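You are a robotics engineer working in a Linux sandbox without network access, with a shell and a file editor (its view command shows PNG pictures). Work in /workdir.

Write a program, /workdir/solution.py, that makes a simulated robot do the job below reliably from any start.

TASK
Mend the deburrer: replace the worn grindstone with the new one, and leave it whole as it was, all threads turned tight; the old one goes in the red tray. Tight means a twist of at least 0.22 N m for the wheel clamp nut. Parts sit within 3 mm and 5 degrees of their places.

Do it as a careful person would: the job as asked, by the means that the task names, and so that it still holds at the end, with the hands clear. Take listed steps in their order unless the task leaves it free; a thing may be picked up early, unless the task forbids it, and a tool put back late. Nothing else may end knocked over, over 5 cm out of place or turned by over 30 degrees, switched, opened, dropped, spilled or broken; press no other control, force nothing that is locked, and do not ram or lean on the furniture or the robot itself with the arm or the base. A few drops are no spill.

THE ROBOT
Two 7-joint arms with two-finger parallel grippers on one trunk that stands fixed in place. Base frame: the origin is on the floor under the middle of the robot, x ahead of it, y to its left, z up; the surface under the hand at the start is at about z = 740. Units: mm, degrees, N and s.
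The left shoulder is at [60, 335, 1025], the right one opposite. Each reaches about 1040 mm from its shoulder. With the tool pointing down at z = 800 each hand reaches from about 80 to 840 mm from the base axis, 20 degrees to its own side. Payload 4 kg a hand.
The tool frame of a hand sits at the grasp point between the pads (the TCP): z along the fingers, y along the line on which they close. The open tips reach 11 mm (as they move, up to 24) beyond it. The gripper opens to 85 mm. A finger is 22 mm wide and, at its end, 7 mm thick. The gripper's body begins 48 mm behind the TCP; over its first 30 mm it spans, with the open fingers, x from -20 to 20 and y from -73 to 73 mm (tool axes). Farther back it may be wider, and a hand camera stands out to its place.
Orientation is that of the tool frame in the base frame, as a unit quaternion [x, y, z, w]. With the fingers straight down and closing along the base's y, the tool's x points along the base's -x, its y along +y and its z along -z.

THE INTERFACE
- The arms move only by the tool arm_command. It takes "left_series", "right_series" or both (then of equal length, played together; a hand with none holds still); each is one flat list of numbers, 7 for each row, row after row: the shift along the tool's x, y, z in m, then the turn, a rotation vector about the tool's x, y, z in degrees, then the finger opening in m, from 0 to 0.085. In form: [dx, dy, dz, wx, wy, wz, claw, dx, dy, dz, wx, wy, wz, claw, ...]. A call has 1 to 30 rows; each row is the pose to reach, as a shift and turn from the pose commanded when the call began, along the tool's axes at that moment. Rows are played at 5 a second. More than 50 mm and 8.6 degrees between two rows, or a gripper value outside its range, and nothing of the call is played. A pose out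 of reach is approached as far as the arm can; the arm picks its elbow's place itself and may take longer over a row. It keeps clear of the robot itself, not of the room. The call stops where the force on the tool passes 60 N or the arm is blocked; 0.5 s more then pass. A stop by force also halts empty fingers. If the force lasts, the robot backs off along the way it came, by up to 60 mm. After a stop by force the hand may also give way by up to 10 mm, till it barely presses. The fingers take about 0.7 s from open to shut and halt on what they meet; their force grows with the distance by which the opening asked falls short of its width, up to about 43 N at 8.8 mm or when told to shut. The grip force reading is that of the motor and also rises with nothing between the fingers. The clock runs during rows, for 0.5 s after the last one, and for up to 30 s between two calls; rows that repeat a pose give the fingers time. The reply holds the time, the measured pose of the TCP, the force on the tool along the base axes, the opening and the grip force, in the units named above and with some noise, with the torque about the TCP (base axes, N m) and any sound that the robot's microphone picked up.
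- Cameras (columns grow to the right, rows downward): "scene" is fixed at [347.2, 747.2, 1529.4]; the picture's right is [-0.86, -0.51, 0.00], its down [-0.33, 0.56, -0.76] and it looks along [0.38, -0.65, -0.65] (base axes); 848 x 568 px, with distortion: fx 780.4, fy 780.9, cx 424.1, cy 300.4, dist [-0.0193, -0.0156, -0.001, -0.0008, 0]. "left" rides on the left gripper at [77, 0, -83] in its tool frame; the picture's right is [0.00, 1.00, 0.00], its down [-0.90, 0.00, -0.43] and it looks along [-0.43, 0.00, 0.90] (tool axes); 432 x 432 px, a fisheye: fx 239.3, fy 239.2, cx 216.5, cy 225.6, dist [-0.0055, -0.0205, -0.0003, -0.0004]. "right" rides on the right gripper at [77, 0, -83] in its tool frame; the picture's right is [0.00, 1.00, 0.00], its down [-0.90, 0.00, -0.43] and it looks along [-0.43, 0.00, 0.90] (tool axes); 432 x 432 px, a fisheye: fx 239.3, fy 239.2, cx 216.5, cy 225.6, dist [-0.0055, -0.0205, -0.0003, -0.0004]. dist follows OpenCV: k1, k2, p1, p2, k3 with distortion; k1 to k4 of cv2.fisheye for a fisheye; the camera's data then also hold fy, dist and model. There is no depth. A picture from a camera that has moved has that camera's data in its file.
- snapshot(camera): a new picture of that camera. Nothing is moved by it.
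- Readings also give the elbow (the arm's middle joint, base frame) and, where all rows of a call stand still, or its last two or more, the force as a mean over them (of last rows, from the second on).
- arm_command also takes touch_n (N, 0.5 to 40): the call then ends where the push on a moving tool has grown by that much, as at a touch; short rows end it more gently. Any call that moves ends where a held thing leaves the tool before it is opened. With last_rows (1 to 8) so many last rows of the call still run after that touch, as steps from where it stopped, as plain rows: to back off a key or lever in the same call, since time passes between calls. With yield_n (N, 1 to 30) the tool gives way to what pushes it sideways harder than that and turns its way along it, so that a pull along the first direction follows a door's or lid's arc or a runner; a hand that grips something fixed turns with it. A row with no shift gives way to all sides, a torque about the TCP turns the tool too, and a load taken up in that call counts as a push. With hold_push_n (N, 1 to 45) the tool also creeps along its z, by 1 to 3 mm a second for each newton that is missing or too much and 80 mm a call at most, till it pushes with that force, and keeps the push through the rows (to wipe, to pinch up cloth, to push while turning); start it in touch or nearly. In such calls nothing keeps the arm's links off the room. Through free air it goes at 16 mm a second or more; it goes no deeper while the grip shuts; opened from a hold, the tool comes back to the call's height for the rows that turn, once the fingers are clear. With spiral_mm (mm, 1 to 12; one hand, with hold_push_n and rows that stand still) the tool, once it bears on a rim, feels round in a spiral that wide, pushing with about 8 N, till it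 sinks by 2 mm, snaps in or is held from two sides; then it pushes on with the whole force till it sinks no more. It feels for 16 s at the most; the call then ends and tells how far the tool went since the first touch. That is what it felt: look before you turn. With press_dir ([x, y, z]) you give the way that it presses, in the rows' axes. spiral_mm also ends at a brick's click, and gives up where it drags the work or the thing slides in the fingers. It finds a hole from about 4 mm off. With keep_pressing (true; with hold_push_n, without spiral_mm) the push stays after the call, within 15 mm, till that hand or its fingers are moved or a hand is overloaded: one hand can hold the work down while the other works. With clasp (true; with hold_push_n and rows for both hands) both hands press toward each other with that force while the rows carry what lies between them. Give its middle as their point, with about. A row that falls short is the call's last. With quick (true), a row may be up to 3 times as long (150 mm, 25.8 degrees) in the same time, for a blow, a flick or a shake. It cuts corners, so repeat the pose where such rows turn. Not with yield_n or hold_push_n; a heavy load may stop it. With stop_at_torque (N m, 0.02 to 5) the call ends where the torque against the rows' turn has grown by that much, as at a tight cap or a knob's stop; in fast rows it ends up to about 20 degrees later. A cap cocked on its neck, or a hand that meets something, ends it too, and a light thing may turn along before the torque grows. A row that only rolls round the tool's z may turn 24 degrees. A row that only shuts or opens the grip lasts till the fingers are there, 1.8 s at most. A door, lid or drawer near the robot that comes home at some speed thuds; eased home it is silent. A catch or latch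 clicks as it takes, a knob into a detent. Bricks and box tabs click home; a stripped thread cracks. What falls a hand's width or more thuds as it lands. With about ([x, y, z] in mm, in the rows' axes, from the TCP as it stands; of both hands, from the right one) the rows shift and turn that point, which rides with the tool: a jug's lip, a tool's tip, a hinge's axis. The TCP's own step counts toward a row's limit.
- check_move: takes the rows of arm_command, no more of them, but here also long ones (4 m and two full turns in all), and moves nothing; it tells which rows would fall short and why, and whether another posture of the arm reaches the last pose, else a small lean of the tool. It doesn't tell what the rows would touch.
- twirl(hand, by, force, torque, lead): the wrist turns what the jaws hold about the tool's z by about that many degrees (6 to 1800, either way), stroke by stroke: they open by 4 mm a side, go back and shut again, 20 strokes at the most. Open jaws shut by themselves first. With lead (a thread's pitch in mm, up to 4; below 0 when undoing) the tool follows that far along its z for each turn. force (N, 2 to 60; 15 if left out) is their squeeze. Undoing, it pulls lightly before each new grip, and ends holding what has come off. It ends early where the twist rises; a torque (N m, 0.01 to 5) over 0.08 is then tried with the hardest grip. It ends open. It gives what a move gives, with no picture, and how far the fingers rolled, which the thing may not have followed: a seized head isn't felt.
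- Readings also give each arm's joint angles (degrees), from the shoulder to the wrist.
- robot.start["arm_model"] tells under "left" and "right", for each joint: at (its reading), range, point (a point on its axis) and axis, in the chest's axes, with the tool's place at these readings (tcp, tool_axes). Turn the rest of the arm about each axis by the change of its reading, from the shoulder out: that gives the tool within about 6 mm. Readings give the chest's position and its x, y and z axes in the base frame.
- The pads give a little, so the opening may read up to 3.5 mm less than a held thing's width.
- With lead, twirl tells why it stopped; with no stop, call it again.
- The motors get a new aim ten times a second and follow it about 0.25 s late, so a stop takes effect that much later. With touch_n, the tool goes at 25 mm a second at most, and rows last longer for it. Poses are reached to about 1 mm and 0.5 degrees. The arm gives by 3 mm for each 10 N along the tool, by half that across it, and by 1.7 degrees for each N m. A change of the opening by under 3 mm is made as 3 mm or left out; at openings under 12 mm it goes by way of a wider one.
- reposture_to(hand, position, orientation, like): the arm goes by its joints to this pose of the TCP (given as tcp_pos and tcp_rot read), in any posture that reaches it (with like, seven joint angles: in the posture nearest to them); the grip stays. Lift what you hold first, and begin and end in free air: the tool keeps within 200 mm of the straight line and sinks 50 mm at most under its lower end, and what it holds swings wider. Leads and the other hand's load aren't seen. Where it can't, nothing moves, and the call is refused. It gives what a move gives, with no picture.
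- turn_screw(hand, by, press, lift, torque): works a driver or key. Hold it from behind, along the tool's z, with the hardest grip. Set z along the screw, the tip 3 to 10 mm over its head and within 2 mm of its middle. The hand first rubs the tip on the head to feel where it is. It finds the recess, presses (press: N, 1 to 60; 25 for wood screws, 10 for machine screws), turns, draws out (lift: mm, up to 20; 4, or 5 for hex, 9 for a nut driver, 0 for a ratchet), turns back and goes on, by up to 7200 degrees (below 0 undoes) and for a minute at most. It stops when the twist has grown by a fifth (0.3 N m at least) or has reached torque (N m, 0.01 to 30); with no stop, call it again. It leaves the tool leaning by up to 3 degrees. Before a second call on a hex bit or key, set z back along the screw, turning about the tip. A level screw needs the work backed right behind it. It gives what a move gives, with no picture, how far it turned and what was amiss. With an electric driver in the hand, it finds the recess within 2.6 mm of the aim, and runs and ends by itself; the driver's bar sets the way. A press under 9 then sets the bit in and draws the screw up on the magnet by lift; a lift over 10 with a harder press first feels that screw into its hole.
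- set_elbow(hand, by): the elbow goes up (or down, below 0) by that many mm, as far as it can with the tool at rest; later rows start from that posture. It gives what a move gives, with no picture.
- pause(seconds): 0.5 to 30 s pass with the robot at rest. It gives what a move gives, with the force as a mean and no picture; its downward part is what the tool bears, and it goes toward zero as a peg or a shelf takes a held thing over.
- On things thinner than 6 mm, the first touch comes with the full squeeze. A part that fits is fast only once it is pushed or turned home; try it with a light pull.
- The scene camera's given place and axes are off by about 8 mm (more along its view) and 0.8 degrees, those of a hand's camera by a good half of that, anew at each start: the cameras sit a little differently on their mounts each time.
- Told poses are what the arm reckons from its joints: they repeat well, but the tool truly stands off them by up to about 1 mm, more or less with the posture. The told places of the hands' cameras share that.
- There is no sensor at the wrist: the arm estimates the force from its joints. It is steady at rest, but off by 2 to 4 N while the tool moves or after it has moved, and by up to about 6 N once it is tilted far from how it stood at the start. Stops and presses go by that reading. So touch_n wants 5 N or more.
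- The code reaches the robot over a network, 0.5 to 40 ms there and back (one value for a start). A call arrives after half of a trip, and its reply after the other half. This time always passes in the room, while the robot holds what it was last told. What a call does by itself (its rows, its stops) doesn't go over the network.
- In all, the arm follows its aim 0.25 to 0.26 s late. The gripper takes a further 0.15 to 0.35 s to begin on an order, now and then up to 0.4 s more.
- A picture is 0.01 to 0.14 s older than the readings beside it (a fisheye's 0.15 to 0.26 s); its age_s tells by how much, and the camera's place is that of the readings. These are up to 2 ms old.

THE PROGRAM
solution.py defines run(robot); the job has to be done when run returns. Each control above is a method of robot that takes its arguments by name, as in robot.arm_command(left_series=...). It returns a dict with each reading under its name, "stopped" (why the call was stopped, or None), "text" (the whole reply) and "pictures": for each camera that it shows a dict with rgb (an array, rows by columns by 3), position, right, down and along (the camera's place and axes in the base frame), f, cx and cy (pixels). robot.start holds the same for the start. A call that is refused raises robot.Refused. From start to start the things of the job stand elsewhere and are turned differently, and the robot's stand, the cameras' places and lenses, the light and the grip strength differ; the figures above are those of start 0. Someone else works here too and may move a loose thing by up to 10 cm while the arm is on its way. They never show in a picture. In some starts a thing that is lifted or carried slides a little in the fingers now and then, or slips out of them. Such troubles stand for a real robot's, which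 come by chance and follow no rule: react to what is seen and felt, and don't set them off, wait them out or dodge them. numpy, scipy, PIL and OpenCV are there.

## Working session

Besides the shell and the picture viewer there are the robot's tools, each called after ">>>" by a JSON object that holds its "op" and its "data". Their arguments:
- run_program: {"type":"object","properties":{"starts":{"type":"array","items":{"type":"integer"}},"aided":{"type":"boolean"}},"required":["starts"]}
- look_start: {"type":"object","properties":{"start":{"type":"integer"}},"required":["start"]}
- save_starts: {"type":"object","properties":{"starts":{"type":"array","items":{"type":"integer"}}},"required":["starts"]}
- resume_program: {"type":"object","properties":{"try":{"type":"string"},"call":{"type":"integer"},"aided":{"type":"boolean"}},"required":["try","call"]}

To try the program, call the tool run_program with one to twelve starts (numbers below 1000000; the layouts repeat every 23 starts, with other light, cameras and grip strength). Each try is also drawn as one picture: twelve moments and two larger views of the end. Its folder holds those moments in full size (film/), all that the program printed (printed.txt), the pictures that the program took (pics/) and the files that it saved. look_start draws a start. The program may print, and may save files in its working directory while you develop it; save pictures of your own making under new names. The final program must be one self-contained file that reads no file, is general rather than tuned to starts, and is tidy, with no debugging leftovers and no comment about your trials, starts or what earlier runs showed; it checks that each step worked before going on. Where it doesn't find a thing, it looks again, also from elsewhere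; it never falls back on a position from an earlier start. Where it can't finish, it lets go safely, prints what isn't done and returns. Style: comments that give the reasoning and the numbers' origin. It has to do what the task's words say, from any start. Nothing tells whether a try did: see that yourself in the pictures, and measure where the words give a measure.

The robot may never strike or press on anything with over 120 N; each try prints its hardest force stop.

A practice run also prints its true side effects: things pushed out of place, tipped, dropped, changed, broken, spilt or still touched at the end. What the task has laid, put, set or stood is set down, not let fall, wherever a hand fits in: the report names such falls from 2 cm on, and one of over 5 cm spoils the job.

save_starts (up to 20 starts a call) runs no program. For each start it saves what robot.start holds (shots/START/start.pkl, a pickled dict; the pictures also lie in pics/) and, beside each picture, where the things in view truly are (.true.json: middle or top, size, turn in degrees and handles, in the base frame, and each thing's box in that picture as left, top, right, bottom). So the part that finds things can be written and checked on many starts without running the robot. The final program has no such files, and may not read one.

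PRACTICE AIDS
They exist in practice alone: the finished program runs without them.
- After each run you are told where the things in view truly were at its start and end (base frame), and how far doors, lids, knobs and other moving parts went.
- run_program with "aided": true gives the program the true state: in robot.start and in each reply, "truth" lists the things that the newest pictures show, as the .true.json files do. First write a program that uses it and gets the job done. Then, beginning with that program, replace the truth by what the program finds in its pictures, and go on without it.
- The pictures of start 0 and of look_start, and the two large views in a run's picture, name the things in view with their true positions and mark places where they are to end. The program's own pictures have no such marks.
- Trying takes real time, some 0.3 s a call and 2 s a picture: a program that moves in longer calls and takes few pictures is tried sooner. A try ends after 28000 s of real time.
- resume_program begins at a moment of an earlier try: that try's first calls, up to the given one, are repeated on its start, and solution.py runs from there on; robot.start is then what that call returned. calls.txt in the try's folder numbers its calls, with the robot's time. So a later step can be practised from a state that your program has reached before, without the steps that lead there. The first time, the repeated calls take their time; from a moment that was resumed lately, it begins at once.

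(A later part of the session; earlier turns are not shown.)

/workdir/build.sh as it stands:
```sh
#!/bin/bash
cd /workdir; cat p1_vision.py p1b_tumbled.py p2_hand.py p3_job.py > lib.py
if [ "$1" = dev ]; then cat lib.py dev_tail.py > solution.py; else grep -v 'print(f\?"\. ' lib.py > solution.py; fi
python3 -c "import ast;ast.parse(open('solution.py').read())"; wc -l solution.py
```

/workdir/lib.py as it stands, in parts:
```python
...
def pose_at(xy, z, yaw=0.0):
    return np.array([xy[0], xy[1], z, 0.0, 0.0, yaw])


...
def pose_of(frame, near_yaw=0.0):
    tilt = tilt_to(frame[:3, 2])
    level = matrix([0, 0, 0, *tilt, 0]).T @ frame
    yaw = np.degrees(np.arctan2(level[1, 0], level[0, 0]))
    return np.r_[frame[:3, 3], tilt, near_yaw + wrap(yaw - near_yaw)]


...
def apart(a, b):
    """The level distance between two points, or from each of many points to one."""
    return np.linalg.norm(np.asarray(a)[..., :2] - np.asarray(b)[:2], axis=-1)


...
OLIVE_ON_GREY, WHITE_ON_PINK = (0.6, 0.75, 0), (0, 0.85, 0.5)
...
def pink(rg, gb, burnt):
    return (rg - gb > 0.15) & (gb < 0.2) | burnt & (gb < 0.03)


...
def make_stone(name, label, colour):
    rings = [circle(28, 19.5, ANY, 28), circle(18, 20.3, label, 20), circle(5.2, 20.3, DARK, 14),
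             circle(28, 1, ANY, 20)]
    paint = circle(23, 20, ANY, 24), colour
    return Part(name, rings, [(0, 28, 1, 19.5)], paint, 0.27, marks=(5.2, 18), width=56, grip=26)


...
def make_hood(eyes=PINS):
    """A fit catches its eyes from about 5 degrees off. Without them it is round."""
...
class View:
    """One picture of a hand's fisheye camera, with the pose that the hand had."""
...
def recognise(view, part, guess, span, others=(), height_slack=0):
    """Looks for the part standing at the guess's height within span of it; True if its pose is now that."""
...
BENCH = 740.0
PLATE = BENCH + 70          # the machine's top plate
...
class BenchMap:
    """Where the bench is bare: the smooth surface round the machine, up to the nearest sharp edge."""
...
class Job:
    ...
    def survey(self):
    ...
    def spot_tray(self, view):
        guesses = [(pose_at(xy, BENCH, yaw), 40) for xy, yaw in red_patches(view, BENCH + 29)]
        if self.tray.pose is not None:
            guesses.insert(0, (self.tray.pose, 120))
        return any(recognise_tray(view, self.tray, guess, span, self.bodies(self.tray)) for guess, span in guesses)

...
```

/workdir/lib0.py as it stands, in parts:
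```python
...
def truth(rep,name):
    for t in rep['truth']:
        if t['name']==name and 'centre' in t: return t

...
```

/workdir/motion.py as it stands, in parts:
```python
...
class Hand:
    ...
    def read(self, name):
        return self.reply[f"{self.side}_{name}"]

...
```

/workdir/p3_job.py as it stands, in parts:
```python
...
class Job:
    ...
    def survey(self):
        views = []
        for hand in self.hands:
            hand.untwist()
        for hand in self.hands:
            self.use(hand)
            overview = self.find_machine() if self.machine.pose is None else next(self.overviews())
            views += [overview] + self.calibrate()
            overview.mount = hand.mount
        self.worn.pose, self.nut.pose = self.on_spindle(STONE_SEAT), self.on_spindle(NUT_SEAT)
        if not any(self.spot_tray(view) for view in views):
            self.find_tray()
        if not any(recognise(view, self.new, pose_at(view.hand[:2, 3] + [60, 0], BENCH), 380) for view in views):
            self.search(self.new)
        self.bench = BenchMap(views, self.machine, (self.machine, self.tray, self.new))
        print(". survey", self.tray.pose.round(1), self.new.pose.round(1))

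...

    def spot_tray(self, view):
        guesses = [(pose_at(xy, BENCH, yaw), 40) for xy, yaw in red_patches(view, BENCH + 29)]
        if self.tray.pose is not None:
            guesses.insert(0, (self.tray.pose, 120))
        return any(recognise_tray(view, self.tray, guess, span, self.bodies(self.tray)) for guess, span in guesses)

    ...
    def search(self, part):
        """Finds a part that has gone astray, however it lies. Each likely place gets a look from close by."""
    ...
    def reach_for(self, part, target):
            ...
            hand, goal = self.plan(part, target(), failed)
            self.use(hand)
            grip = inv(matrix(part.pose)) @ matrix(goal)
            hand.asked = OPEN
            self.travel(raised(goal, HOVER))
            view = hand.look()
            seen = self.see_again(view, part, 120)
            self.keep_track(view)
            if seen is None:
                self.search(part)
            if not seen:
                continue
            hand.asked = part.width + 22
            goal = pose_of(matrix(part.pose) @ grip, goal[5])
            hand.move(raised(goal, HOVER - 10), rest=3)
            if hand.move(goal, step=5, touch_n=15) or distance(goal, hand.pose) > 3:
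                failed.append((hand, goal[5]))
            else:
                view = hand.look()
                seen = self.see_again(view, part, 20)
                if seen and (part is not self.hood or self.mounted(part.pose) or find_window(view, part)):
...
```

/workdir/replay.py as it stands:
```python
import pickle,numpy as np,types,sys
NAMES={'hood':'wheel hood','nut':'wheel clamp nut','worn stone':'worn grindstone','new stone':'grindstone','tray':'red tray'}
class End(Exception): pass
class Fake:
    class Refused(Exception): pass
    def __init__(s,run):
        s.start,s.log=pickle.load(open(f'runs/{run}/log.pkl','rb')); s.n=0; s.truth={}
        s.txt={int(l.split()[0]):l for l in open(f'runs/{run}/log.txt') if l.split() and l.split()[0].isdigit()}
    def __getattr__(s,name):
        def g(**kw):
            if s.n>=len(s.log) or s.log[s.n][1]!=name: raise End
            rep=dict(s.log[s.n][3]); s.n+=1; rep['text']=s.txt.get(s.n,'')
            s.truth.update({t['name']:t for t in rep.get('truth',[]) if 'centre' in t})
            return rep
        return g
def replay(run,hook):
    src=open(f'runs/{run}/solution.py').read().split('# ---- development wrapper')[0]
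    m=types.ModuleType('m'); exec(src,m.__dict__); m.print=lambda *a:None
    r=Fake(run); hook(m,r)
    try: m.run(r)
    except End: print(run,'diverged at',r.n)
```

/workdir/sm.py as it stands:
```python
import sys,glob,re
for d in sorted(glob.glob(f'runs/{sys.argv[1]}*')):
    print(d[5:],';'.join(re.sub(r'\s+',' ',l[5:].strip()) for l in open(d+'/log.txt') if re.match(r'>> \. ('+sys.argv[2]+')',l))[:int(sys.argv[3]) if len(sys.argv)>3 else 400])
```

```bash
cd /workdir && ls runs | sed 's/_start.*//' | sort | uniq -c | tail -9; ls -d runs/02[6-9]* runs/030* 2>/dev/null | tr '\n' ' '; cat ev.py | head -30; python3 ev.py 031; python3 sm.py 031 'calibrated' 32; python3 sm.py 025 'calibrated' 32
```

```text
     12 018
      2 019
      6 020
     12 021
     10 022
      6 023
      8 024
      4 025
      8 031
"""events of aided runs: things that moved while not between the fingers, slips, stops, contacts"""
import pickle,sys,glob,re,numpy as np
for run in sys.argv[1:]:
  for d in sorted(glob.glob(f'runs/{run}*')):
    try: st,log=pickle.load(open(d+'/log.pkl','rb'))
    except Exception as e: print(d,e); continue
    last={t['name']:(t,0) for t in st.get('truth',[]) if 'centre' in t}; rd=st; held={}; out=[]; rel={}
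    for n,name,kw,rep in log:
        if 'left_tcp_pos' in rep: rd=rep
        if rep.get('stopped') and 'changed by as much' not in rep['stopped'] and 'twist' not in rep['stopped'] and 'it sank' not in rep['stopped']: out.append(f"{n} STOP {rep['stopped'][:110]}")
        for s in('left','right'):
            for k,(t,_) in last.items():
                if np.hypot(*(np.array(t['centre'])-rd[s+'_tcp_pos'])[:2])<15 and 0<rd[s+'_tcp_pos'][2]-t['centre'][2]<56 and rd[s+'_finger_force']>15: held[k]=n
        for t in rep.get('truth',[]):
            if 'centre' not in t: continue
            k=t['name']; c=np.array(t['centre'])
            inhand=any(np.hypot(*(c-rd[s+'_tcp_pos'])[:2])<22 and -5<rd[s+'_tcp_pos'][2]-c[2]<110 for s in('left','right'))
            if k in last:
                o,on=last[k]; dd=c-o['centre']
                if np.linalg.norm(dd)>3 and not inhand: out.append(f"{n} MOVED {k} {o['centre']}(seen {on})->{t['centre']} tilt {t['tilt']} yaw {o['yaw']}->{t['yaw']}")
                elif abs(t['tilt']-o['tilt'])>2: out.append(f"{n} TILT {k} {t['centre']} {o['tilt']}->{t['tilt']}")
            last[k]=(t,n)
    txt=open(d+'/log.txt').read()
    le=[l.split()[0]+':'+re.search(r'the [a-z ]* leant[^\]\']*',l).group(0) for l in txt.split('\n') if 'leant' in l]
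    ms=[l[3:130] for l in txt.split('\n') if l.startswith('>> ') and not l.startswith('>> .') and 'whole again' not in l]
    print(d[5:],len(log),*out,*le[:2],*ms,sep='\n   ')
031_start241
   361
031_start247
   354
031_start259
   360
   152 MOVED wheel hood [387.0, 130.0, 783.0](seen 151)->[441.0, 163.0, 783.0] tilt 0 yaw -90.0->-98.0
031_start269
   386
   202 STOP stopped in row 7 (left hand): the held thing left the tool; the commanded pose is now the measured one
   The new stone slipped; looking for it.
031_start313
   366
031_start331
   461
   239 STOP stopped in row 7 (right hand): the held thing left the tool; the commanded pose is now the measured one
   239 MOVED wheel clamp nut [470.0, 47.0, 788.0](seen 238)->[502.0, -31.0, 750.0] tilt 180 yaw -170.0->153.0
   266 TILT wheel clamp nut [467.0, 41.0, 804.0] 180->99
   296 TILT wheel clamp nut [485.0, 77.0, 797.0] 100->3
   298 TILT wheel clamp nut [485.0, 77.0, 750.0] 3->0
   The nut slipped; looking for it.
031_start332
   380
   61 STOP stopped in row 6 (left hand): the held thing left the tool; the commanded pose is now the measured one
   203 MOVED grindstone [596.0, 270.0, 750.0](seen 202)->[605.0, 321.0, 750.0] tilt 0 yaw -12.0->-4.0
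   204 MOVED grindstone [605.0, 321.0, 750.0](seen 203)->[608.0, 340.0, 750.0] tilt 0 yaw -4.0->-2.0
   The hood slipped; looking for it.
031_start76
   396
   204 STOP stopped in row 7 (left hand): the held thing left the tool; the commanded pose is now the measured one
   The new stone slipped; looking for it.
031_start241 calibrated right 0.76 [654.99 59
031_start247 calibrated right 0.79 [605.95 -3
031_start259 calibrated right 0.76 [554.98 9.
031_start269 calibrated right 0.79 [555.24 -4
031_start313 calibrated right 0.78 [554.87 9.
031_start331 calibrated right 0.81 [654.94 -4
031_start332 calibrated right 0.80 [654.91 10
031_start76 calibrated right 0.76 [653.99 10
025_start73 calibrated right 0.75 [654.75 10
025_start74 calibrated right 0.77 [654.55 -4
025_start75 calibrated right 0.79 [555.47 10
025_start76 
```

```bash
cd /workdir && python3 - <<'EOF'
import glob,re,collections,numpy as np
for d in sorted(glob.glob('runs/031_*')):
    t=open(d+'/log.txt').read()
    o=collections.defaultdict(list)
    for m in re.finditer(r'on spindle (hood|nut|worn stone|new stone) (\S+) (\S+) (\S+) (\S+)',t): o[m[1]].append((float(m[2]),float(m[3])))
    ms=[float(m[1]) for m in re.finditer(r'\. machine (\S+)',t)]
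    ih=collections.defaultdict(list)
    for m in re.finditer(r'in hand (hood|nut|worn stone|new stone) (\S+)',t): ih[m[1]].append(float(m[2]))
    print(d[9:],'machine min/med %.2f %.2f'%(min(ms),np.median(ms)),'| spindle',{k[:4]:(min(a for a,b in v),round(min(a*b for a,b in v),2)) for k,v in o.items()},'| hand',{k[:4]:min(v) for k,v in ih.items()})
EOF
```

```text
start241 machine min/med 0.90 1.00 | spindle {'hood': (0.72, 0.54), 'nut': (0.83, 0.47), 'worn': (0.85, 0.42), 'new ': (0.91, 0.79)} | hand {'hood': 0.62, 'nut': 0.87, 'worn': 0.75, 'new ': 0.93}
start247 machine min/med 0.86 1.00 | spindle {'hood': (0.67, 0.5), 'nut': (0.81, 0.36), 'worn': (0.88, 0.5), 'new ': (0.92, 0.81)} | hand {'hood': 0.63, 'nut': 0.84, 'worn': 0.8, 'new ': 0.93}
start259 machine min/med 0.80 0.91 | spindle {'hood': (0.59, 0.4), 'nut': (0.75, 0.38), 'worn': (0.82, 0.46), 'new ': (0.97, 0.82)} | hand {'hood': 0.28, 'nut': 0.87, 'worn': 0.79, 'new ': 0.9}
start269 machine min/med 0.70 1.00 | spindle {'hood': (0.64, 0.49), 'nut': (0.83, 0.47), 'worn': (0.88, 0.45), 'new ': (0.92, 0.8)} | hand {'hood': 0.6, 'nut': 0.89, 'worn': 0.54, 'new ': 0.9}
start313 machine min/med 0.88 0.95 | spindle {'hood': (0.6, 0.42), 'nut': (0.79, 0.42), 'worn': (0.88, 0.49), 'new ': (0.94, 0.79)} | hand {'hood': 0.61, 'nut': 0.89, 'worn': 0.83, 'new ': 0.91}
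start331 machine min/med 0.84 0.99 | spindle {'hood': (0.64, 0.46), 'nut': (0.79, 0.39), 'worn': (0.88, 0.49), 'new ': (0.95, 0.78)} | hand {'hood': 0.61, 'nut': 0.79, 'worn': 0.76, 'new ': 0.93}
start332 machine min/med 0.72 0.99 | spindle {'hood': (0.66, 0.52), 'nut': (0.73, 0.43), 'worn': (0.86, 0.45), 'new ': (0.94, 0.81)} | hand {'hood': 0.63, 'nut': 0.79, 'worn': 0.57, 'new ': 0.96}
start76 machine min/med 0.79 1.00 | spindle {'hood': (0.64, 0.47), 'nut': (0.73, 0.39), 'worn': (0.89, 0.48), 'new ': (0.92, 0.82)} | hand {'hood': 0.64, 'nut': 0.83, 'worn': 0.35, 'new ': 0.89}
```

```bash
cd /workdir && grep -h "calibrated" runs/031_*/log.txt | cut -c1-70; grep -n -B3 -A3 "in hand hood 0.28" runs/031_start259/log.txt | cut -c1-200; grep -n -B2 -A4 "in hand worn stone 0.35" runs/031_start76/log.txt | cut -c1-200; grep -h "slid" runs/031_*/log.txt | cut -c1-100; grep -h "^>> . \(far\|near\|still\|got\|stand\)" runs/031_*/log.txt | cut -c1-120
```

```text
>> . calibrated right 0.76 [654.99  59.69 810.     0.     0.     0.09]
>> . calibrated left 0.80 [654.98  59.99 810.     0.     0.     0.04] 
>> . calibrated right 0.79 [605.95 -39.69 810.     0.     0.     0.18]
>> . calibrated left 0.81 [604.64 -40.03 810.     0.     0.    -0.07] 
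>> . calibrated right 0.76 [554.98   9.97 810.     0.     0.    -0.04]
>> . calibrated left 0.80 [554.86  10.06 810.     0.     0.    -0.  ] 
>> . calibrated right 0.79 [555.24 -40.03 810.     0.     0.     0.15]
>> . calibrated left 0.81 [554.57 -40.39 810.     0.     0.    -0.21] 
>> . calibrated right 0.78 [554.87   9.59 810.     0.     0.    -0.05]
>> . calibrated left 0.80 [554.76   9.9  810.     0.     0.    -0.16] 
>> . calibrated right 0.81 [654.94 -40.27 810.     0.     0.    -0.02]
>> . calibrated left 0.82 [654.71 -40.66 810.     0.     0.    -0.12] 
>> . calibrated right 0.80 [654.91  10.39 810.     0.     0.     0.45]
>> . calibrated left 0.80 [655.43   9.78 810.     0.     0.    -0.04] 
>> . calibrated right 0.76 [653.99  10.48 810.     0.     0.     0.14]
>> . calibrated left 0.81 [655.22   9.74 810.     0.     0.    -0.16] 
50->> . in hand hood 0.62 [-0.  -0.5  0.   0.   0.  -0.1]
51-61 85.5 arm_c l [554.9, 9.6, 966.5] [0.2, -0.2, 0.2] F[-1.1, 0.1, -1.9] w23.9 e[333, 226, 1328] j7=136.4 {'touch_n': 25}  | grindstone[478, 274, 750]y-11t0 wheel hood[555, 10, 911]y-90t1 wheel clam
52-63 snap left | grindstone[478, 274, 750]y-11t0 wheel hood[555, 10, 911]y-90t1 wheel clamp [555, 10, 854]y-90t0 worn grindst[555, 10, 834]y-90t0 red tray[550, -230, 755]y-90t0
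53:>> . in hand hood 0.28 [-0.8 -1.2  0.   0.   0.   1.9]
54->> . slid hood 0.76 [-0.4  0.1 -6.4  0.1  0.6 -0.3]
55-64 91.1 arm_c l [386.7, 129.8, 876.8] [0.0, -0.6, 0.2] F[-0.2, -0.2, -3.1] w23.9 e[235, 298, 1406] j7=132.4   | grindstone[478, 274, 750]y-11t0 wheel hood[388, 130, 821]y-90t0 wheel clamp [555, 10,
56-66 snap left | grindstone[478, 274, 750]y-11t0 wheel hood[388, 130, 821]y-90t0 wheel clamp [555, 10, 854]y-90t0 worn grindst[555, 10, 834]y-90t0 red tray[550, -230, 755]y-90t0
180-175 312.3 arm_c r [649.6, -232.0, 804.5] [-0.5, -0.1, -30.0] F[0.4, 0.7, -1.7] w54.0 e[408, -372, 1257] j7=120.4   | grindstone[770, 212, 750]y-175t0 wheel hood[488, 130, 783]y-90t0 wheel clamp [4
181-177 snap right | grindstone[770, 212, 750]y-175t0 wheel hood[488, 130, 783]y-90t0 wheel clamp [456, -46, 750]y-95t0 worn grindst[650, -232, 781]y-75t0 red tray[650, -230, 755]y-90t0
182:>> . in hand worn stone 0.35 [0.3 0.6 0.  0.  0.  0. ]
183->> . slid worn stone 0.54 [ 0.1  1.4  2.5  0.4 -9.6  0. ]
184->> . slid worn stone 0.93 [-0.2  0.1 -6.6  0.1  0.2  0. ]
185-178 315.9 arm_c r [650.0, -231.5, 777.4] [-0.3, -0.1, -29.9] F[-0.7, -0.1, 0.0] w54.0 e[417, -372, 1244] j7=119.8 {'touch_n': 8} ["stopped in row 8 (right hand): the force on the tool changed by a
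186->> . down worn stone 0.7
>> . slid hood 0.76 [-0.4  0.1 -6.4  0.1  0.6 -0.3]
>> . slid worn stone 0.92 [-0.2 -0.1 -2.3 -0.  -0.2  0. ]
>> . slid worn stone 0.93 [-0.  -0.1 -2.4  0.  -0.3  0. ]
>> . slid hood 0.83 [-2.3  0.1 -0.9 -0.   1.7  1. ]
>> . slid hood 0.84 [-2.3  0.2 -1.   0.   1.7  1. ]
>> . slid worn stone 0.96 [ 0.1  0.1 -2.2  0.2 -0.2  0. ]
>> . slid nut 1.00 [ 0.2 -0.2 -0.9  0.1  2.1  0. ]
>> . slid worn stone 0.54 [ 0.1  1.4  2.5  0.4 -9.6  0. ]
>> . slid worn stone 0.93 [-0.2  0.1 -6.6  0.1  0.2  0. ]
>> . far new stone 0.63 [674.  81. 751.] 7
>> . near new stone 0.57 [673.  82. 751.] 4
>> . far nut 0.53 [501. -30. 753.] 170
>> . near nut 0.44 [500. -32. 752.] 174
>> . stand up nut left [495. -29. 770.  -9. -24.  -9.] [477.  58. 768. -52.  30.  60.]
>> . still there 0.43
>> . got [ 0.4  0.  -0.4 -0.  -0.2  0.4] 34.7
>> . far nut 0.36 [466.  41. 756.] 101
>> . near nut 0.29 [466.  41. 758.] 103
>> . stand up nut left [457.  27. 767.  36. -24.  57.] [493.  90. 768. -52.  30.  60.]
>> . still there 0.36
>> . got [-0.1  0.   0.5 -0.2  0.1  0. ] 28.8
>> . far nut 0.52 [485.  76. 749.] 1
>> . near nut 0.56 [485.  77. 751.] 4
>> . far new stone 0.64 [742. 140. 750.] 4
>> . near new stone 0.56 [742. 139. 752.] 4
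```

```bash
cd /workdir && cat > t22.py <<'EOF'
import sys,glob,pickle,numpy as np,copy
from multiprocessing import Pool
import lib
from lib import *
from replay import Fake,End
lib.print=lambda *a:None
def one(run):
    r=Fake(run); job=Job(r); got={}
    orig=lib.BenchMap
    def cap(views,m,k): got['v']=views; raise End
    lib.BenchMap=cap
    try: job.survey()
    except End: pass
    except Exception as e: return f'{run} {e!r}'
    finally: lib.BenchMap=orig
    if 'v' not in got: return f'{run} diverged'
    out=[run]
    T={k:np.array(v['centre']) for k,v in r.truth.items()}
    for gain in (1.0,1.3,1.6):
        vs=[]
        for v in got['v']:
            p=dict(v.lens); p['rgb']=(p['rgb'].astype(float)*gain).clip(0,255).astype(np.uint8)
            vs.append(View(p,pose_of(v.hand),v.opening,v.mount))
        s=t=h=''
        for v in vs:
            new=make_stone("new stone", WHITE_ON_PINK, pink)
            s+='.' if not recognise(v,new,pose_at(v.hand[:2,3]+[60,0],BENCH),380) else 'o' if apart(new.pose,T['grindstone'])<8 else 'X'
            job.tray.pose=None
            t+='.' if not job.spot_tray(v) else 'o' if apart(job.tray.pose,T['red tray'])<8 else 'X'
        for v in (vs[0],vs[7]):
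            top=make_hood(eyes=())
            h+='.' if not recognise(v,top,pose_at(v.hand[:2,3],PLATE),330,height_slack=8) else 'o' if apart(top.pose,T['wheel hood'])<10 else 'X'
        b=BenchMap(vs,job.machine,(job.machine,job.new))
        out.append(f'{s} {t} {h} {(b.distance>0).sum()}')
    return ' | '.join(out)
if __name__=='__main__':
    runs=[d[5:] for p in sys.argv[1:] for d in sorted(glob.glob(f'runs/{p}*'))]
    with Pool(2) as P:
        for l in P.imap(one,runs): print(l,flush=True)
EOF
OMP_NUM_THREADS=1 timeout 570 python3 t22.py 031 025_start73 025_start74 025_start75
```

```text
031_start241 | oooooooooooooo oo.oooooo.oooo oo 41112 | oo.ooooooooooo oo.oooooo.oooo oo 41097 | oo.ooo.ooooooo oo.oooooo.oooo oo 39221
031_start247 | oooooooooooooo ooooooooo.oooo oo 37272 | ..oo.o....oo.. ooooooooo.oooo oo 37888 | .............. ooooooooo.oooo oo 38720
031_start259 | oo.ooooooooo.o oo.oooooo.oooo oo 36399 | oo..oooooo.o.o oo.oooooo.oooo oo 36737 | .............. oo.oooooo.oooo oo 38616
031_start269 | oooooo.ooooooo ooooooooo.oooo oo 39364 | ooooo......o.o ooooooooo.oooo oo 39591 | .............. ooooooooo.oooo oo 40695
031_start313 | oooooooooooooo oo.oooooo.oooo oo 37680 | ooooooo....... oo.oooooo.oooo oo 38173 | .............. oo.oooooo.oooo oo 39120
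031_start331 | oooooooooooooo oo.oooooo.oooo oo 39760 | Xoooooo..o..oo oo.oooooo.oooo oo 39712 | ....o......... oo.oooooo.oooo oo 40569
031_start332 | oo.ooooooooooo ooooooooo.oooo oo 39089 | ...ooooooo..oo ooooooooo.oooo oo 39113 | .....o........ ooooooooo.oooo .o 39595
031_start76 | ..oo.o..oooooo ooooooooo.oooo oo 40152 | ........o....o ooooooooo.oooo oo 41199 | .............. ooooooooo.oooo .o 43029
025_start73 | oooooooooooooo ooooooooo.oooo oo 40163 | oooooooooooooo ooooooooo.oooo oo 40152 | .o........o.o. ooooooooo.oooo oo 40425
025_start74 | oo.ooooooooo.o ooooooooo.oooo oo 37801 | oo.ooooooooo.o ooooooooo.oooo oo 37737 | ....ooo....... ooooooooo.ooXo oo 38467
025_start75 | oo.ooooooooo.o ooooooooo.Xooo oo 37719 | oo.ooooooooo.o ooooooooo.Xooo oo 37713 | .o.ooo.ooo.o.o ooooooooo.Xooo oo 37803
```

```bash
cd /workdir && python3 - <<'EOF'
p='/workdir/p3_job.py'; s=open(p).read()
old='''        if not any(recognise(view, self.new, pose_at(view.hand[:2, 3] + [60, 0], BENCH), 380) for view in views):
            self.search(self.new)
'''
new='''        if not self.spot_new_stone(views):
            self.search(self.new)
'''
assert old in s; s=s.replace(old,new)
old='''    def spot_tray(self, view):'''
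new='''    def spot_new_stone(self, views):
        """Two pictures have to agree on it, since in bright light any white patch passes for pink."""
        for view in views:
            if recognise(view, self.new, pose_at(view.hand[:2, 3] + [60, 0], BENCH), 380):
                if any(recognise(other, self.new, self.new.pose, 10) for other in views if other is not view):
                    return True
        return False

    def spot_tray(self, view):'''
assert old in s; s=s.replace(old,new)
old='''            if seen is None:
                self.search(part)
            if not seen:
'''
new='''            if seen is None:
                failed.append((hand, goal[5]))      # the next look is from another side
                self.search(part)
            if not seen:
'''
assert old in s; s=s.replace(old,new)
open(p,'w').write(s)
EOF
./build.sh && cp lib.py lib_v5.py && awk 'length>120{print FNR": "length}' solution.py; grep -n "print(" solution.py; grep -n -i "open(\|pickle\|truth\|start [0-9]\|trial\|debug" solution.py
python3 - <<'EOF'
import ast,builtins,collections
src=open('/workdir/solution.py').read(); t=ast.parse(src)
names=collections.Counter(n.id for n in ast.walk(t) if isinstance(n,ast.Name) and isinstance(n.ctx,ast.Load))
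attrs=collections.Counter(n.attr for n in ast.walk(t) if isinstance(n,ast.Attribute) and isinstance(n.ctx,ast.Load))
for n in ast.walk(t):
    if isinstance(n,(ast.FunctionDef,ast.ClassDef)) and not names[n.name] and not attrs[n.name] and not n.name.startswith('__'): print('unused def',n.name)
    if isinstance(n,ast.FunctionDef):
        st={x.id for x in ast.walk(n) if isinstance(x,ast.Name) and isinstance(x.ctx,ast.Store)}|{a.arg for a in n.args.args}
        ld={x.id for x in ast.walk(n) if isinstance(x,ast.Name) and isinstance(x.ctx,ast.Load)}
        u=st-ld-{'_','self'}
        if u: print('unused in',n.name,u)
for n in t.body:
    if isinstance(n,ast.Assign):
        for x in ast.walk(n):
            if isinstance(x,ast.Name) and isinstance(x.ctx,ast.Store) and not names[x.id]: print('unused const',x.id)
import symtable
g={s.get_name() for s in symtable.symtable(src,'s','exec').get_symbols() if s.is_assigned() or s.is_imported() or s.is_namespace()}
def walk(tb):
    for s in tb.get_symbols():
        if s.is_global() and s.is_referenced() and s.get_name() not in g and not hasattr(builtins,s.get_name()): print('undefined',tb.get_name(),s.get_name())
    for c in tb.get_children(): walk(c)
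walk(symtable.symtable(src,'s','exec'))
EOF
```

```text
1544 solution.py
1078: 121
1426:                print(f"The {part.name} slipped; looking for it.")
1477:                print("The nut slipped; looking for it.")
1541:            print(f"Stopped: {trouble!r}. Not done: {', '.join(name for name, _ in steps[number:])}.")
1544:    print("The deburrer has its new stone and is whole again; the worn stone lies in the tray.")
unused in grey {'burnt'}
unused def run
```

```bash
cd /workdir && sed -n 1078p solution.py && python3 - <<'EOF'
p='/workdir/p3_job.py'; s=open(p).read()
old='''        """For each spin with which the hand, whose points these are, can work on the part there: a cost and a pose."""'''
print(len(old))
for i,l in enumerate(s.split('\n')):
    if len(l)>120: print(i,len(l),l)
EOF
```

```text
        """The arm's reckoning is off by up to 1 mm with its posture, so the machine is taken from each close picture."""
119
257 136         print(f". calibrated {hand.side} {share:.2f} {self.machine.pose.round(2)} {pose_of(inv(hand.mount) @ views[0].mount).round(2)}")
374 121         """The arm's reckoning is off by up to 1 mm with its posture, so the machine is taken from each close picture."""
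392 126         print(f". on spindle {part.name} {share:.2f} {clarity:.2f} {z:.1f} {part is not self.hood or shows_eyes(view, part)}")
```

```bash
cd /workdir && sed -i "s/The arm's reckoning is off by up to 1 mm with its posture, so the machine is taken from each close picture./The arm's reckoning is off by up to 1 mm with its posture, so each close picture places the machine anew./" p3_job.py && ./build.sh && cp lib.py lib_v5.py && awk 'length>120{print FNR": "length}' solution.py; md5sum solution.py
```

```text
1544 solution.py
feb51f6647ac9edd7dbff9f59a04422e  solution.py
```

>>> {"op": "run_program", "data": {"starts": [20,21,22,77,78,79,80,81,82,83,84,85], "aided": false}}

```text
start 20: the program ran to its end; ended at 637 s after 360 calls; force stops 0; side effects: none; picture: runs/032_start20/film.png
truly, at the start (base frame, mm): grindstone middle [600.0, 112.0, 750.0], turned 52.0 degrees; wheel hood middle [655.0, -40.0, 853.0], turned -90.0 degrees; wheel clamp nut middle [655.0, -40.0, 854.0], turned -90.0 degrees; worn grindstone middle [655.0, -40.0, 834.0], turned -90.0 degrees; red tray top [650.0, -280.0, 744.0], turned -90.0 degrees
truly, at the end (base frame, mm): grindstone middle [655.0, -40.0, 834.0], turned 53.0 degrees; wheel hood middle [656.0, -41.0, 853.0], turned -90.0 degrees; worn grindstone middle [650.0, -280.0, 754.0], turned -75.0 degrees; red tray top [650.0, -280.0, 744.0], turned -90.0 degrees; red tray middle [650.0, -280.0, 755.0], turned -90.0 degrees
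The deburrer has its new stone and is whole again; the worn stone lies in the tray.

start 21: the program ran to its end; ended at 631 s after 359 calls; force stops 0; side effects: none; picture: runs/032_start21/film.png
truly, at the start (base frame, mm): grindstone middle [433.0, 170.0, 750.0], turned -86.0 degrees; wheel hood middle [605.0, 10.0, 853.0], turned -90.0 degrees; wheel clamp nut middle [605.0, 10.0, 854.0], turned -90.0 degrees; worn grindstone middle [605.0, 10.0, 834.0], turned -90.0 degrees; red tray top [600.0, -230.0, 744.0], turned -90.0 degrees; red tray middle [600.0, -230.0, 755.0], turned -90.0 degrees
truly, at the end (base frame, mm): grindstone middle [605.0, 10.0, 834.0], turned -159.0 degrees; wheel hood middle [605.0, 10.0, 853.0], turned -90.0 degrees; wheel clamp nut middle [605.0, 10.0, 854.0], turned -108.0 degrees; worn grindstone middle [600.0, -230.0, 754.0], turned -75.0 degrees; red tray top [600.0, -230.0, 744.0], turned -90.0 degrees; red tray middle [600.0, -230.0, 755.0], turned -90.0 degrees; deburrer leaflet middle [754.0, 326.0, 873.0], turned -94.0 degrees
The deburrer has its new stone and is whole again; the worn stone lies in the tray.

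start 22: the program ran to its end; ended at 623 s after 361 calls; force stops 0; side effects: none; picture: runs/032_start22/film.png
truly, at the start (base frame, mm): grindstone middle [699.0, 196.0, 750.0], turned 152.0 degrees; wheel hood middle [655.0, 10.0, 853.0], turned -90.0 degrees; wheel clamp nut middle [655.0, 10.0, 854.0], turned -90.0 degrees; worn grindstone middle [655.0, 10.0, 834.0], turned -90.0 degrees; red tray top [650.0, -230.0, 744.0], turned -90.0 degrees; red tray middle [650.0, -230.0, 755.0], turned -90.0 degrees
truly, at the end (base frame, mm): grindstone middle [655.0, 10.0, 834.0], turned 150.0 degrees; wheel hood middle [655.0, 9.0, 853.0], turned -90.0 degrees; worn grindstone middle [651.0, -233.0, 754.0], turned -75.0 degrees; red tray top [650.0, -230.0, 744.0], turned -90.0 degrees; red tray middle [650.0, -230.0, 755.0], turned -90.0 degrees
The deburrer has its new stone and is whole again; the worn stone lies in the tray.

start 77: the program ran to its end; ended at 879 s after 481 calls; force stops 0; side effects: none; picture: runs/032_start77/film.png
truly, at the start (base frame, mm): grindstone middle [695.0, 130.0, 750.0], turned -73.0 degrees; wheel hood middle [655.0, -40.0, 853.0], turned -90.0 degrees; wheel clamp nut middle [655.0, -40.0, 854.0], turned -90.0 degrees; worn grindstone middle [655.0, -40.0, 834.0], turned -90.0 degrees; red tray top [650.0, -280.0, 744.0], turned -90.0 degrees; red tray middle [650.0, -280.0, 755.0], turned -90.0 degrees
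truly, at the end (base frame, mm): grindstone middle [655.0, -40.0, 834.0], turned -149.0 degrees; wheel hood middle [655.0, -40.0, 853.0], turned -90.0 degrees; wheel clamp nut middle [655.0, -40.0, 854.0], turned 60.0 degrees; worn grindstone middle [651.0, -280.0, 754.0], turned -75.0 degrees; red tray top [650.0, -280.0, 744.0], turned -90.0 degrees; red tray middle [650.0, -280.0, 755.0], turned -90.0 degrees
The nut slipped; looking for it.
The nut slipped; looking for it.
The deburrer has its new stone and is whole again; the worn stone lies in the tray.

start 78: the program ran to its end; ended at 632 s after 359 calls; force stops 0; side effects: none; picture: runs/032_start78/film.png
truly, at the start (base frame, mm): grindstone middle [751.0, 137.0, 750.0], turned 33.0 degrees; wheel hood middle [655.0, -40.0, 853.0], turned -90.0 degrees; wheel clamp nut middle [655.0, -40.0, 854.0], turned -90.0 degrees; worn grindstone middle [655.0, -40.0, 834.0], turned -90.0 degrees; red tray top [650.0, -280.0, 744.0], turned -90.0 degrees; red tray middle [650.0, -280.0, 755.0], turned -90.0 degrees
truly, at the end (base frame, mm): grindstone middle [655.0, -40.0, 834.0], turned 79.0 degrees; wheel hood middle [656.0, -40.0, 853.0], turned -90.0 degrees; wheel clamp nut middle [655.0, -40.0, 854.0], turned 143.0 degrees; worn grindstone middle [651.0, -281.0, 754.0], turned -75.0 degrees; red tray top [650.0, -280.0, 744.0], turned -90.0 degrees; red tray middle [650.0, -280.0, 755.0], turned -90.0 degrees
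The deburrer has its new stone and is whole again; the worn stone lies in the tray.

start 79: the program ran to its end; ended at 831 s after 500 calls; force stops 0; side effects: none; picture: runs/032_start79/film.png
truly, at the start (base frame, mm): grindstone middle [596.0, 270.0, 750.0], turned -12.0 degrees; wheel hood middle [655.0, 10.0, 853.0], turned -90.0 degrees; wheel clamp nut middle [655.0, 10.0, 854.0], turned -90.0 degrees; worn grindstone middle [655.0, 10.0, 834.0], turned -90.0 degrees; red tray top [650.0, -230.0, 744.0], turned -90.0 degrees
truly, at the end (base frame, mm): grindstone middle [654.0, 10.0, 834.0], turned 17.0 degrees; wheel hood middle [656.0, 10.0, 853.0], turned -90.0 degrees; wheel clamp nut middle [655.0, 10.0, 854.0], turned -115.0 degrees; worn grindstone middle [650.0, -231.0, 754.0], turned -75.0 degrees; red tray top [650.0, -230.0, 744.0], turned -90.0 degrees; red tray middle [650.0, -230.0, 755.0], turned -90.0 degrees
The new stone slipped; looking for it.
The deburrer has its new stone and is whole again; the worn stone lies in the tray.

start 80: the program ran to its end; ended at 705 s after 394 calls; force stops 0; side effects: none; picture: runs/032_start80/film.png
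truly, at the start (base frame, mm): grindstone middle [599.0, 288.0, 750.0], turned 16.0 degrees; wheel hood middle [655.0, 60.0, 853.0], turned -90.0 degrees; wheel clamp nut middle [655.0, 60.0, 854.0], turned -90.0 degrees; worn grindstone middle [655.0, 60.0, 834.0], turned -90.0 degrees; red tray top [650.0, -180.0, 744.0], turned -90.0 degrees; red tray middle [650.0, -180.0, 755.0], turned -90.0 degrees
truly, at the end (base frame, mm): grindstone middle [655.0, 60.0, 834.0], turned 36.0 degrees; wheel hood middle [656.0, 60.0, 853.0], turned -90.0 degrees; wheel clamp nut middle [655.0, 60.0, 854.0], turned 177.0 degrees; worn grindstone middle [651.0, -180.0, 754.0], turned -90.0 degrees; red tray top [650.0, -180.0, 744.0], turned -90.0 degrees; red tray middle [650.0, -180.0, 755.0], turned -90.0 degrees
The new stone slipped; looking for it.
The deburrer has its new stone and is whole again; the worn stone lies in the tray.

start 81: the program ran to its end; ended at 636 s after 357 calls; force stops 0; side effects: none; picture: runs/032_start81/film.png
truly, at the start (base frame, mm): grindstone middle [675.0, 102.0, 750.0], turned 32.0 degrees; wheel hood middle [555.0, -90.0, 853.0], turned -90.0 degrees; worn grindstone middle [555.0, -90.0, 834.0], turned -90.0 degrees; red tray top [550.0, -330.0, 744.0], turned -90.0 degrees; red tray middle [550.0, -330.0, 755.0], turned -90.0 degrees
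truly, at the end (base frame, mm): grindstone middle [555.0, -90.0, 834.0], turned 77.0 degrees; wheel hood middle [555.0, -90.0, 853.0], turned -90.0 degrees; worn grindstone middle [550.0, -332.0, 754.0], turned -75.0 degrees; red tray top [550.0, -330.0, 744.0], turned -90.0 degrees; red tray middle [550.0, -330.0, 755.0], turned -90.0 degrees
The deburrer has its new stone and is whole again; the worn stone lies in the tray.

start 82: the program ran to its end; ended at 600 s after 351 calls; force stops 0; side effects: none; picture: runs/032_start82/film.png
truly, at the start (base frame, mm): grindstone middle [572.0, 60.0, 750.0], turned 154.0 degrees; wheel hood middle [605.0, -90.0, 853.0], turned -90.0 degrees; wheel clamp nut middle [605.0, -90.0, 854.0], turned -90.0 degrees; worn grindstone middle [605.0, -90.0, 834.0], turned -90.0 degrees; red tray top [600.0, -330.0, 744.0], turned -90.0 degrees; red tray middle [600.0, -330.0, 755.0], turned -90.0 degrees; deburrer leaflet middle [765.0, 264.0, 873.0], turned -78.0 degrees
truly, at the end (base frame, mm): grindstone middle [605.0, -90.0, 834.0], turned 154.0 degrees; wheel hood middle [606.0, -90.0, 853.0], turned -90.0 degrees; wheel clamp nut middle [605.0, -90.0, 854.0], turned -121.0 degrees; worn grindstone middle [601.0, -330.0, 754.0], turned -75.0 degrees; red tray top [600.0, -330.0, 744.0], turned -90.0 degrees; red tray middle [600.0, -330.0, 755.0], turned -90.0 degrees; deburrer leaflet middle [765.0, 264.0, 873.0], turned -78.0 degrees
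The deburrer has its new stone and is whole again; the worn stone lies in the tray.

start 83: the program ran to its end; ended at 604 s after 356 calls; force stops 0; side effects: none; picture: runs/032_start83/film.png
truly, at the start (base frame, mm): grindstone middle [586.0, 195.0, 750.0], turned -173.0 degrees; wheel hood middle [555.0, 10.0, 853.0], turned -90.0 degrees; wheel clamp nut middle [555.0, 10.0, 854.0], turned -90.0 degrees; worn grindstone middle [555.0, 10.0, 834.0], turned -90.0 degrees; red tray top [550.0, -230.0, 744.0], turned -90.0 degrees; deburrer leaflet middle [790.0, 329.0, 873.0], turned -87.0 degrees; red tray middle [550.0, -230.0, 755.0], turned -90.0 degrees
truly, at the end (base frame, mm): grindstone middle [555.0, 9.0, 834.0], turned -143.0 degrees; wheel hood middle [556.0, 10.0, 853.0], turned -90.0 degrees; wheel clamp nut middle [555.0, 10.0, 854.0], turned -95.0 degrees; worn grindstone middle [551.0, -233.0, 754.0], turned -75.0 degrees; red tray top [550.0, -230.0, 744.0], turned -90.0 degrees; red tray middle [550.0, -230.0, 755.0], turned -90.0 degrees; deburrer leaflet middle [790.0, 329.0, 873.0], turned -87.0 degrees
The deburrer has its new stone and is whole again; the worn stone lies in the tray.

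start 84: the program ran to its end; ended at 629 s after 363 calls; force stops 0; side effects: none; picture: runs/032_start84/film.png
truly, at the start (base frame, mm): grindstone middle [678.0, 237.0, 750.0], turned 82.0 degrees; wheel hood middle [655.0, 60.0, 853.0], turned -90.0 degrees; worn grindstone middle [655.0, 60.0, 834.0], turned -90.0 degrees; red tray top [650.0, -180.0, 744.0], turned -90.0 degrees; red tray middle [650.0, -180.0, 755.0], turned -90.0 degrees
truly, at the end (base frame, mm): grindstone middle [655.0, 59.0, 834.0], turned 112.0 degrees; wheel hood middle [656.0, 60.0, 853.0], turned -90.0 degrees; worn grindstone middle [651.0, -180.0, 754.0], turned -90.0 degrees; red tray top [650.0, -180.0, 744.0], turned -90.0 degrees; red tray middle [650.0, -180.0, 755.0], turned -90.0 degrees
The deburrer has its new stone and is whole again; the worn stone lies in the tray.

start 85: the program ran to its end; ended at 680 s after 389 calls; force stops 0; side effects: none; picture: runs/032_start85/film.png
truly, at the start (base frame, mm): grindstone middle [674.0, 83.0, 750.0], turned 21.0 degrees; wheel hood middle [555.0, -40.0, 853.0], turned -90.0 degrees; wheel clamp nut middle [555.0, -40.0, 854.0], turned -90.0 degrees; worn grindstone middle [555.0, -40.0, 834.0], turned -90.0 degrees; red tray top [550.0, -280.0, 744.0], turned -90.0 degrees; red tray middle [550.0, -280.0, 755.0], turned -90.0 degrees
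truly, at the end (base frame, mm): grindstone middle [555.0, -40.0, 834.0], turned 66.0 degrees; wheel hood middle [555.0, -40.0, 853.0], turned -90.0 degrees; wheel clamp nut middle [555.0, -40.0, 854.0], turned 163.0 degrees; worn grindstone middle [551.0, -282.0, 754.0], turned -75.0 degrees; red tray top [550.0, -280.0, 744.0], turned -90.0 degrees; red tray middle [550.0, -280.0, 755.0], turned -90.0 degrees
The hood slipped; looking for it.
The deburrer has its new stone and is whole again; the worn stone lies in the tray.
```

```bash
cd /workdir; ls runs/032_start20 runs/032_start20/film | tr '\n' ' '; for d in runs/032_*; do echo; echo $d $(grep -c twirl $d/calls.txt); grep twirl $d/calls.txt | cut -c1-260; done; sed -n 1,6p runs/032_start20/calls.txt | cut -c1-200; cat runs/032_start20/pics/$(ls runs/032_start20/pics | grep json | tail -1) | head -c 900
```

```text
runs/032_start20: calls.txt film film.png pics printed.txt solution.py  runs/032_start20/film: 00_0s.png 01_26s.png 02_53s.png 03_90s.png 04_113s.png 05_148s.png 06_187s.png 07_236s.png 08_300s.png 09_420s.png 10_521s.png 11_637s.png 
runs/032_start20 2
320 570.5 s twirl
324 587.3 s twirl

runs/032_start21 1
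315 573.1 s twirl

runs/032_start22 1
330 576.0 s twirl

runs/032_start77 1
450 833.4 s twirl

runs/032_start78 1
328 586.7 s twirl

runs/032_start79 1
469 783.8 s twirl

runs/032_start80 1
363 658.6 s twirl

runs/032_start81 1
326 589.0 s twirl

runs/032_start82 1
317 551.5 s twirl

runs/032_start83 1
319 552.7 s twirl

runs/032_start84 1
329 580.6 s twirl

runs/032_start85 1
326 576.7 s twirl
1 2.9 s arm_command
2 5.6 s arm_command
3 6.7 s pause
4 6.7 s snapshot
5 8.5 s arm_command
6 9.5 s pause
{"position": [621.0, -309.6, 1062.1], "right": [0.4291, 0.9032, 0.0014], "down": [0.8153, -0.3879, 0.4298], "along": [0.3888, -0.1834, -0.9029], "f": 239.3, "cx": 216.5, "cy": 225.6, "fy": 239.2, "dist": [-0.0055, -0.0205, -0.0003, -0.0004], "model": "fisheye", "age_s": 0.218}
```

View /workdir/runs/032_start79/film.png

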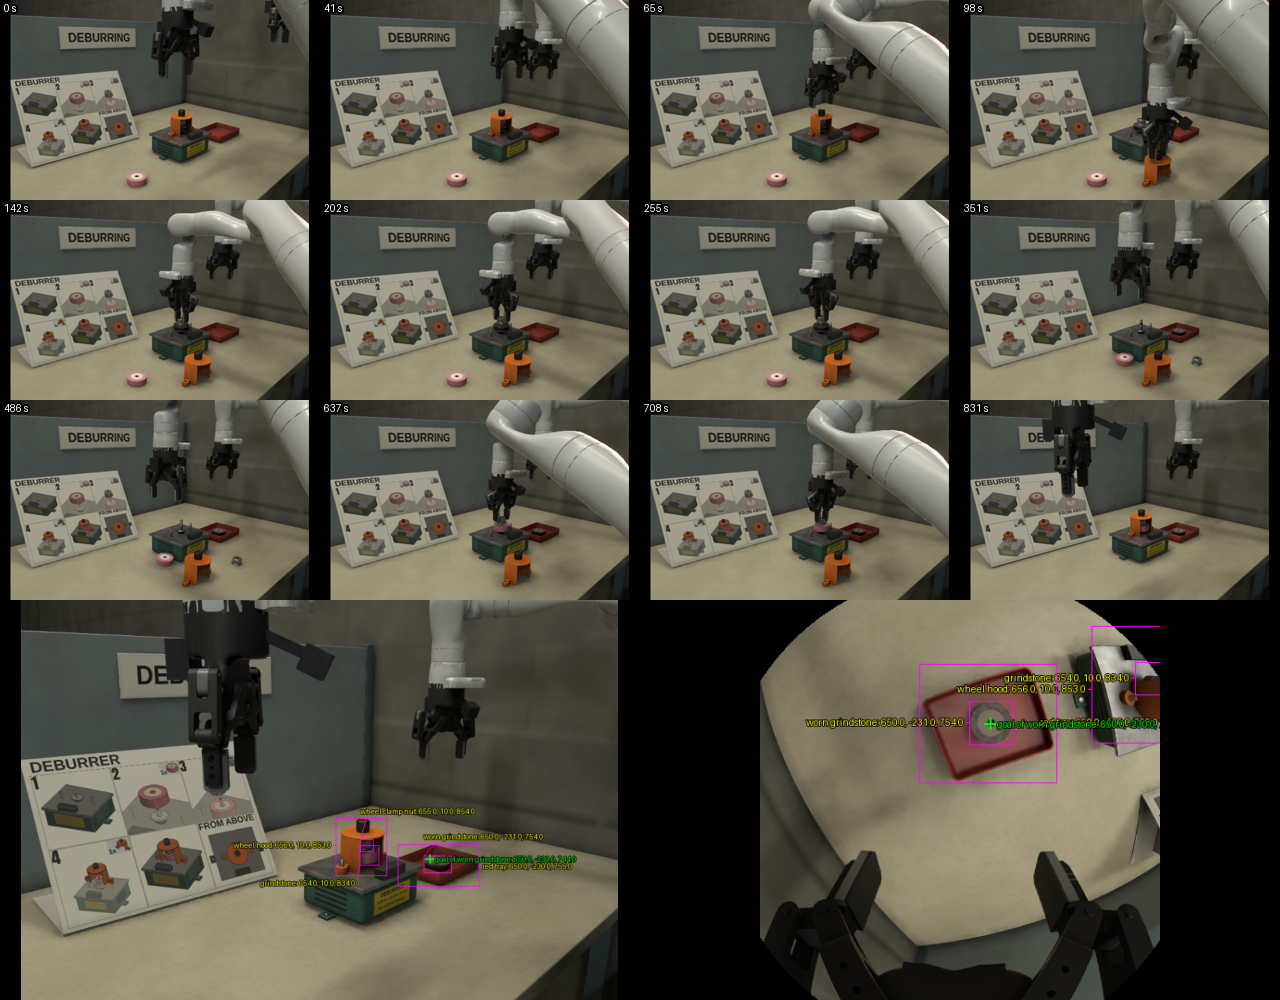

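```bash
cd /workdir && cat > nutm.py <<'EOF'
"""last hand picture before the final twirl, and last scene frame, of each run"""
import sys,glob,cv2,numpy as np,json,os
rows=[]
for d in sorted(glob.glob(f'runs/{sys.argv[1]}_*')):
    calls=[l.split() for l in open(d+'/calls.txt') if l.strip() and l.split()[0].isdigit()]
    tw=max([int(c[0]) for c in calls if c[-1]=='twirl'] or [len(calls)])
    k=sum(c[-1]=='snapshot' and int(c[0])<tw for c in calls)
    pics=[p for p in sorted(glob.glob(d+'/pics/*.png'),key=lambda p:int(os.path.basename(p).split('_')[0])) if not os.path.basename(p).startswith('000')]
    im=cv2.imread(pics[k-1])[150:350,116:316]
    im=(255*(im/255)**.8).astype(np.uint8).copy(); cv2.putText(im,d.split('start')[1],(4,16),0,0.55,(0,255,0),2)
    rows.append(im)
while len(rows)%6: rows.append(rows[0]*0)
cv2.imwrite('/tmp/a.png',np.vstack([np.hstack(rows[i:i+6]) for i in range(0,len(rows),6)]))
EOF
python3 nutm.py 032; cp solution.py final_v5.py; ./build.sh dev
```

```text
1601 solution.py
```

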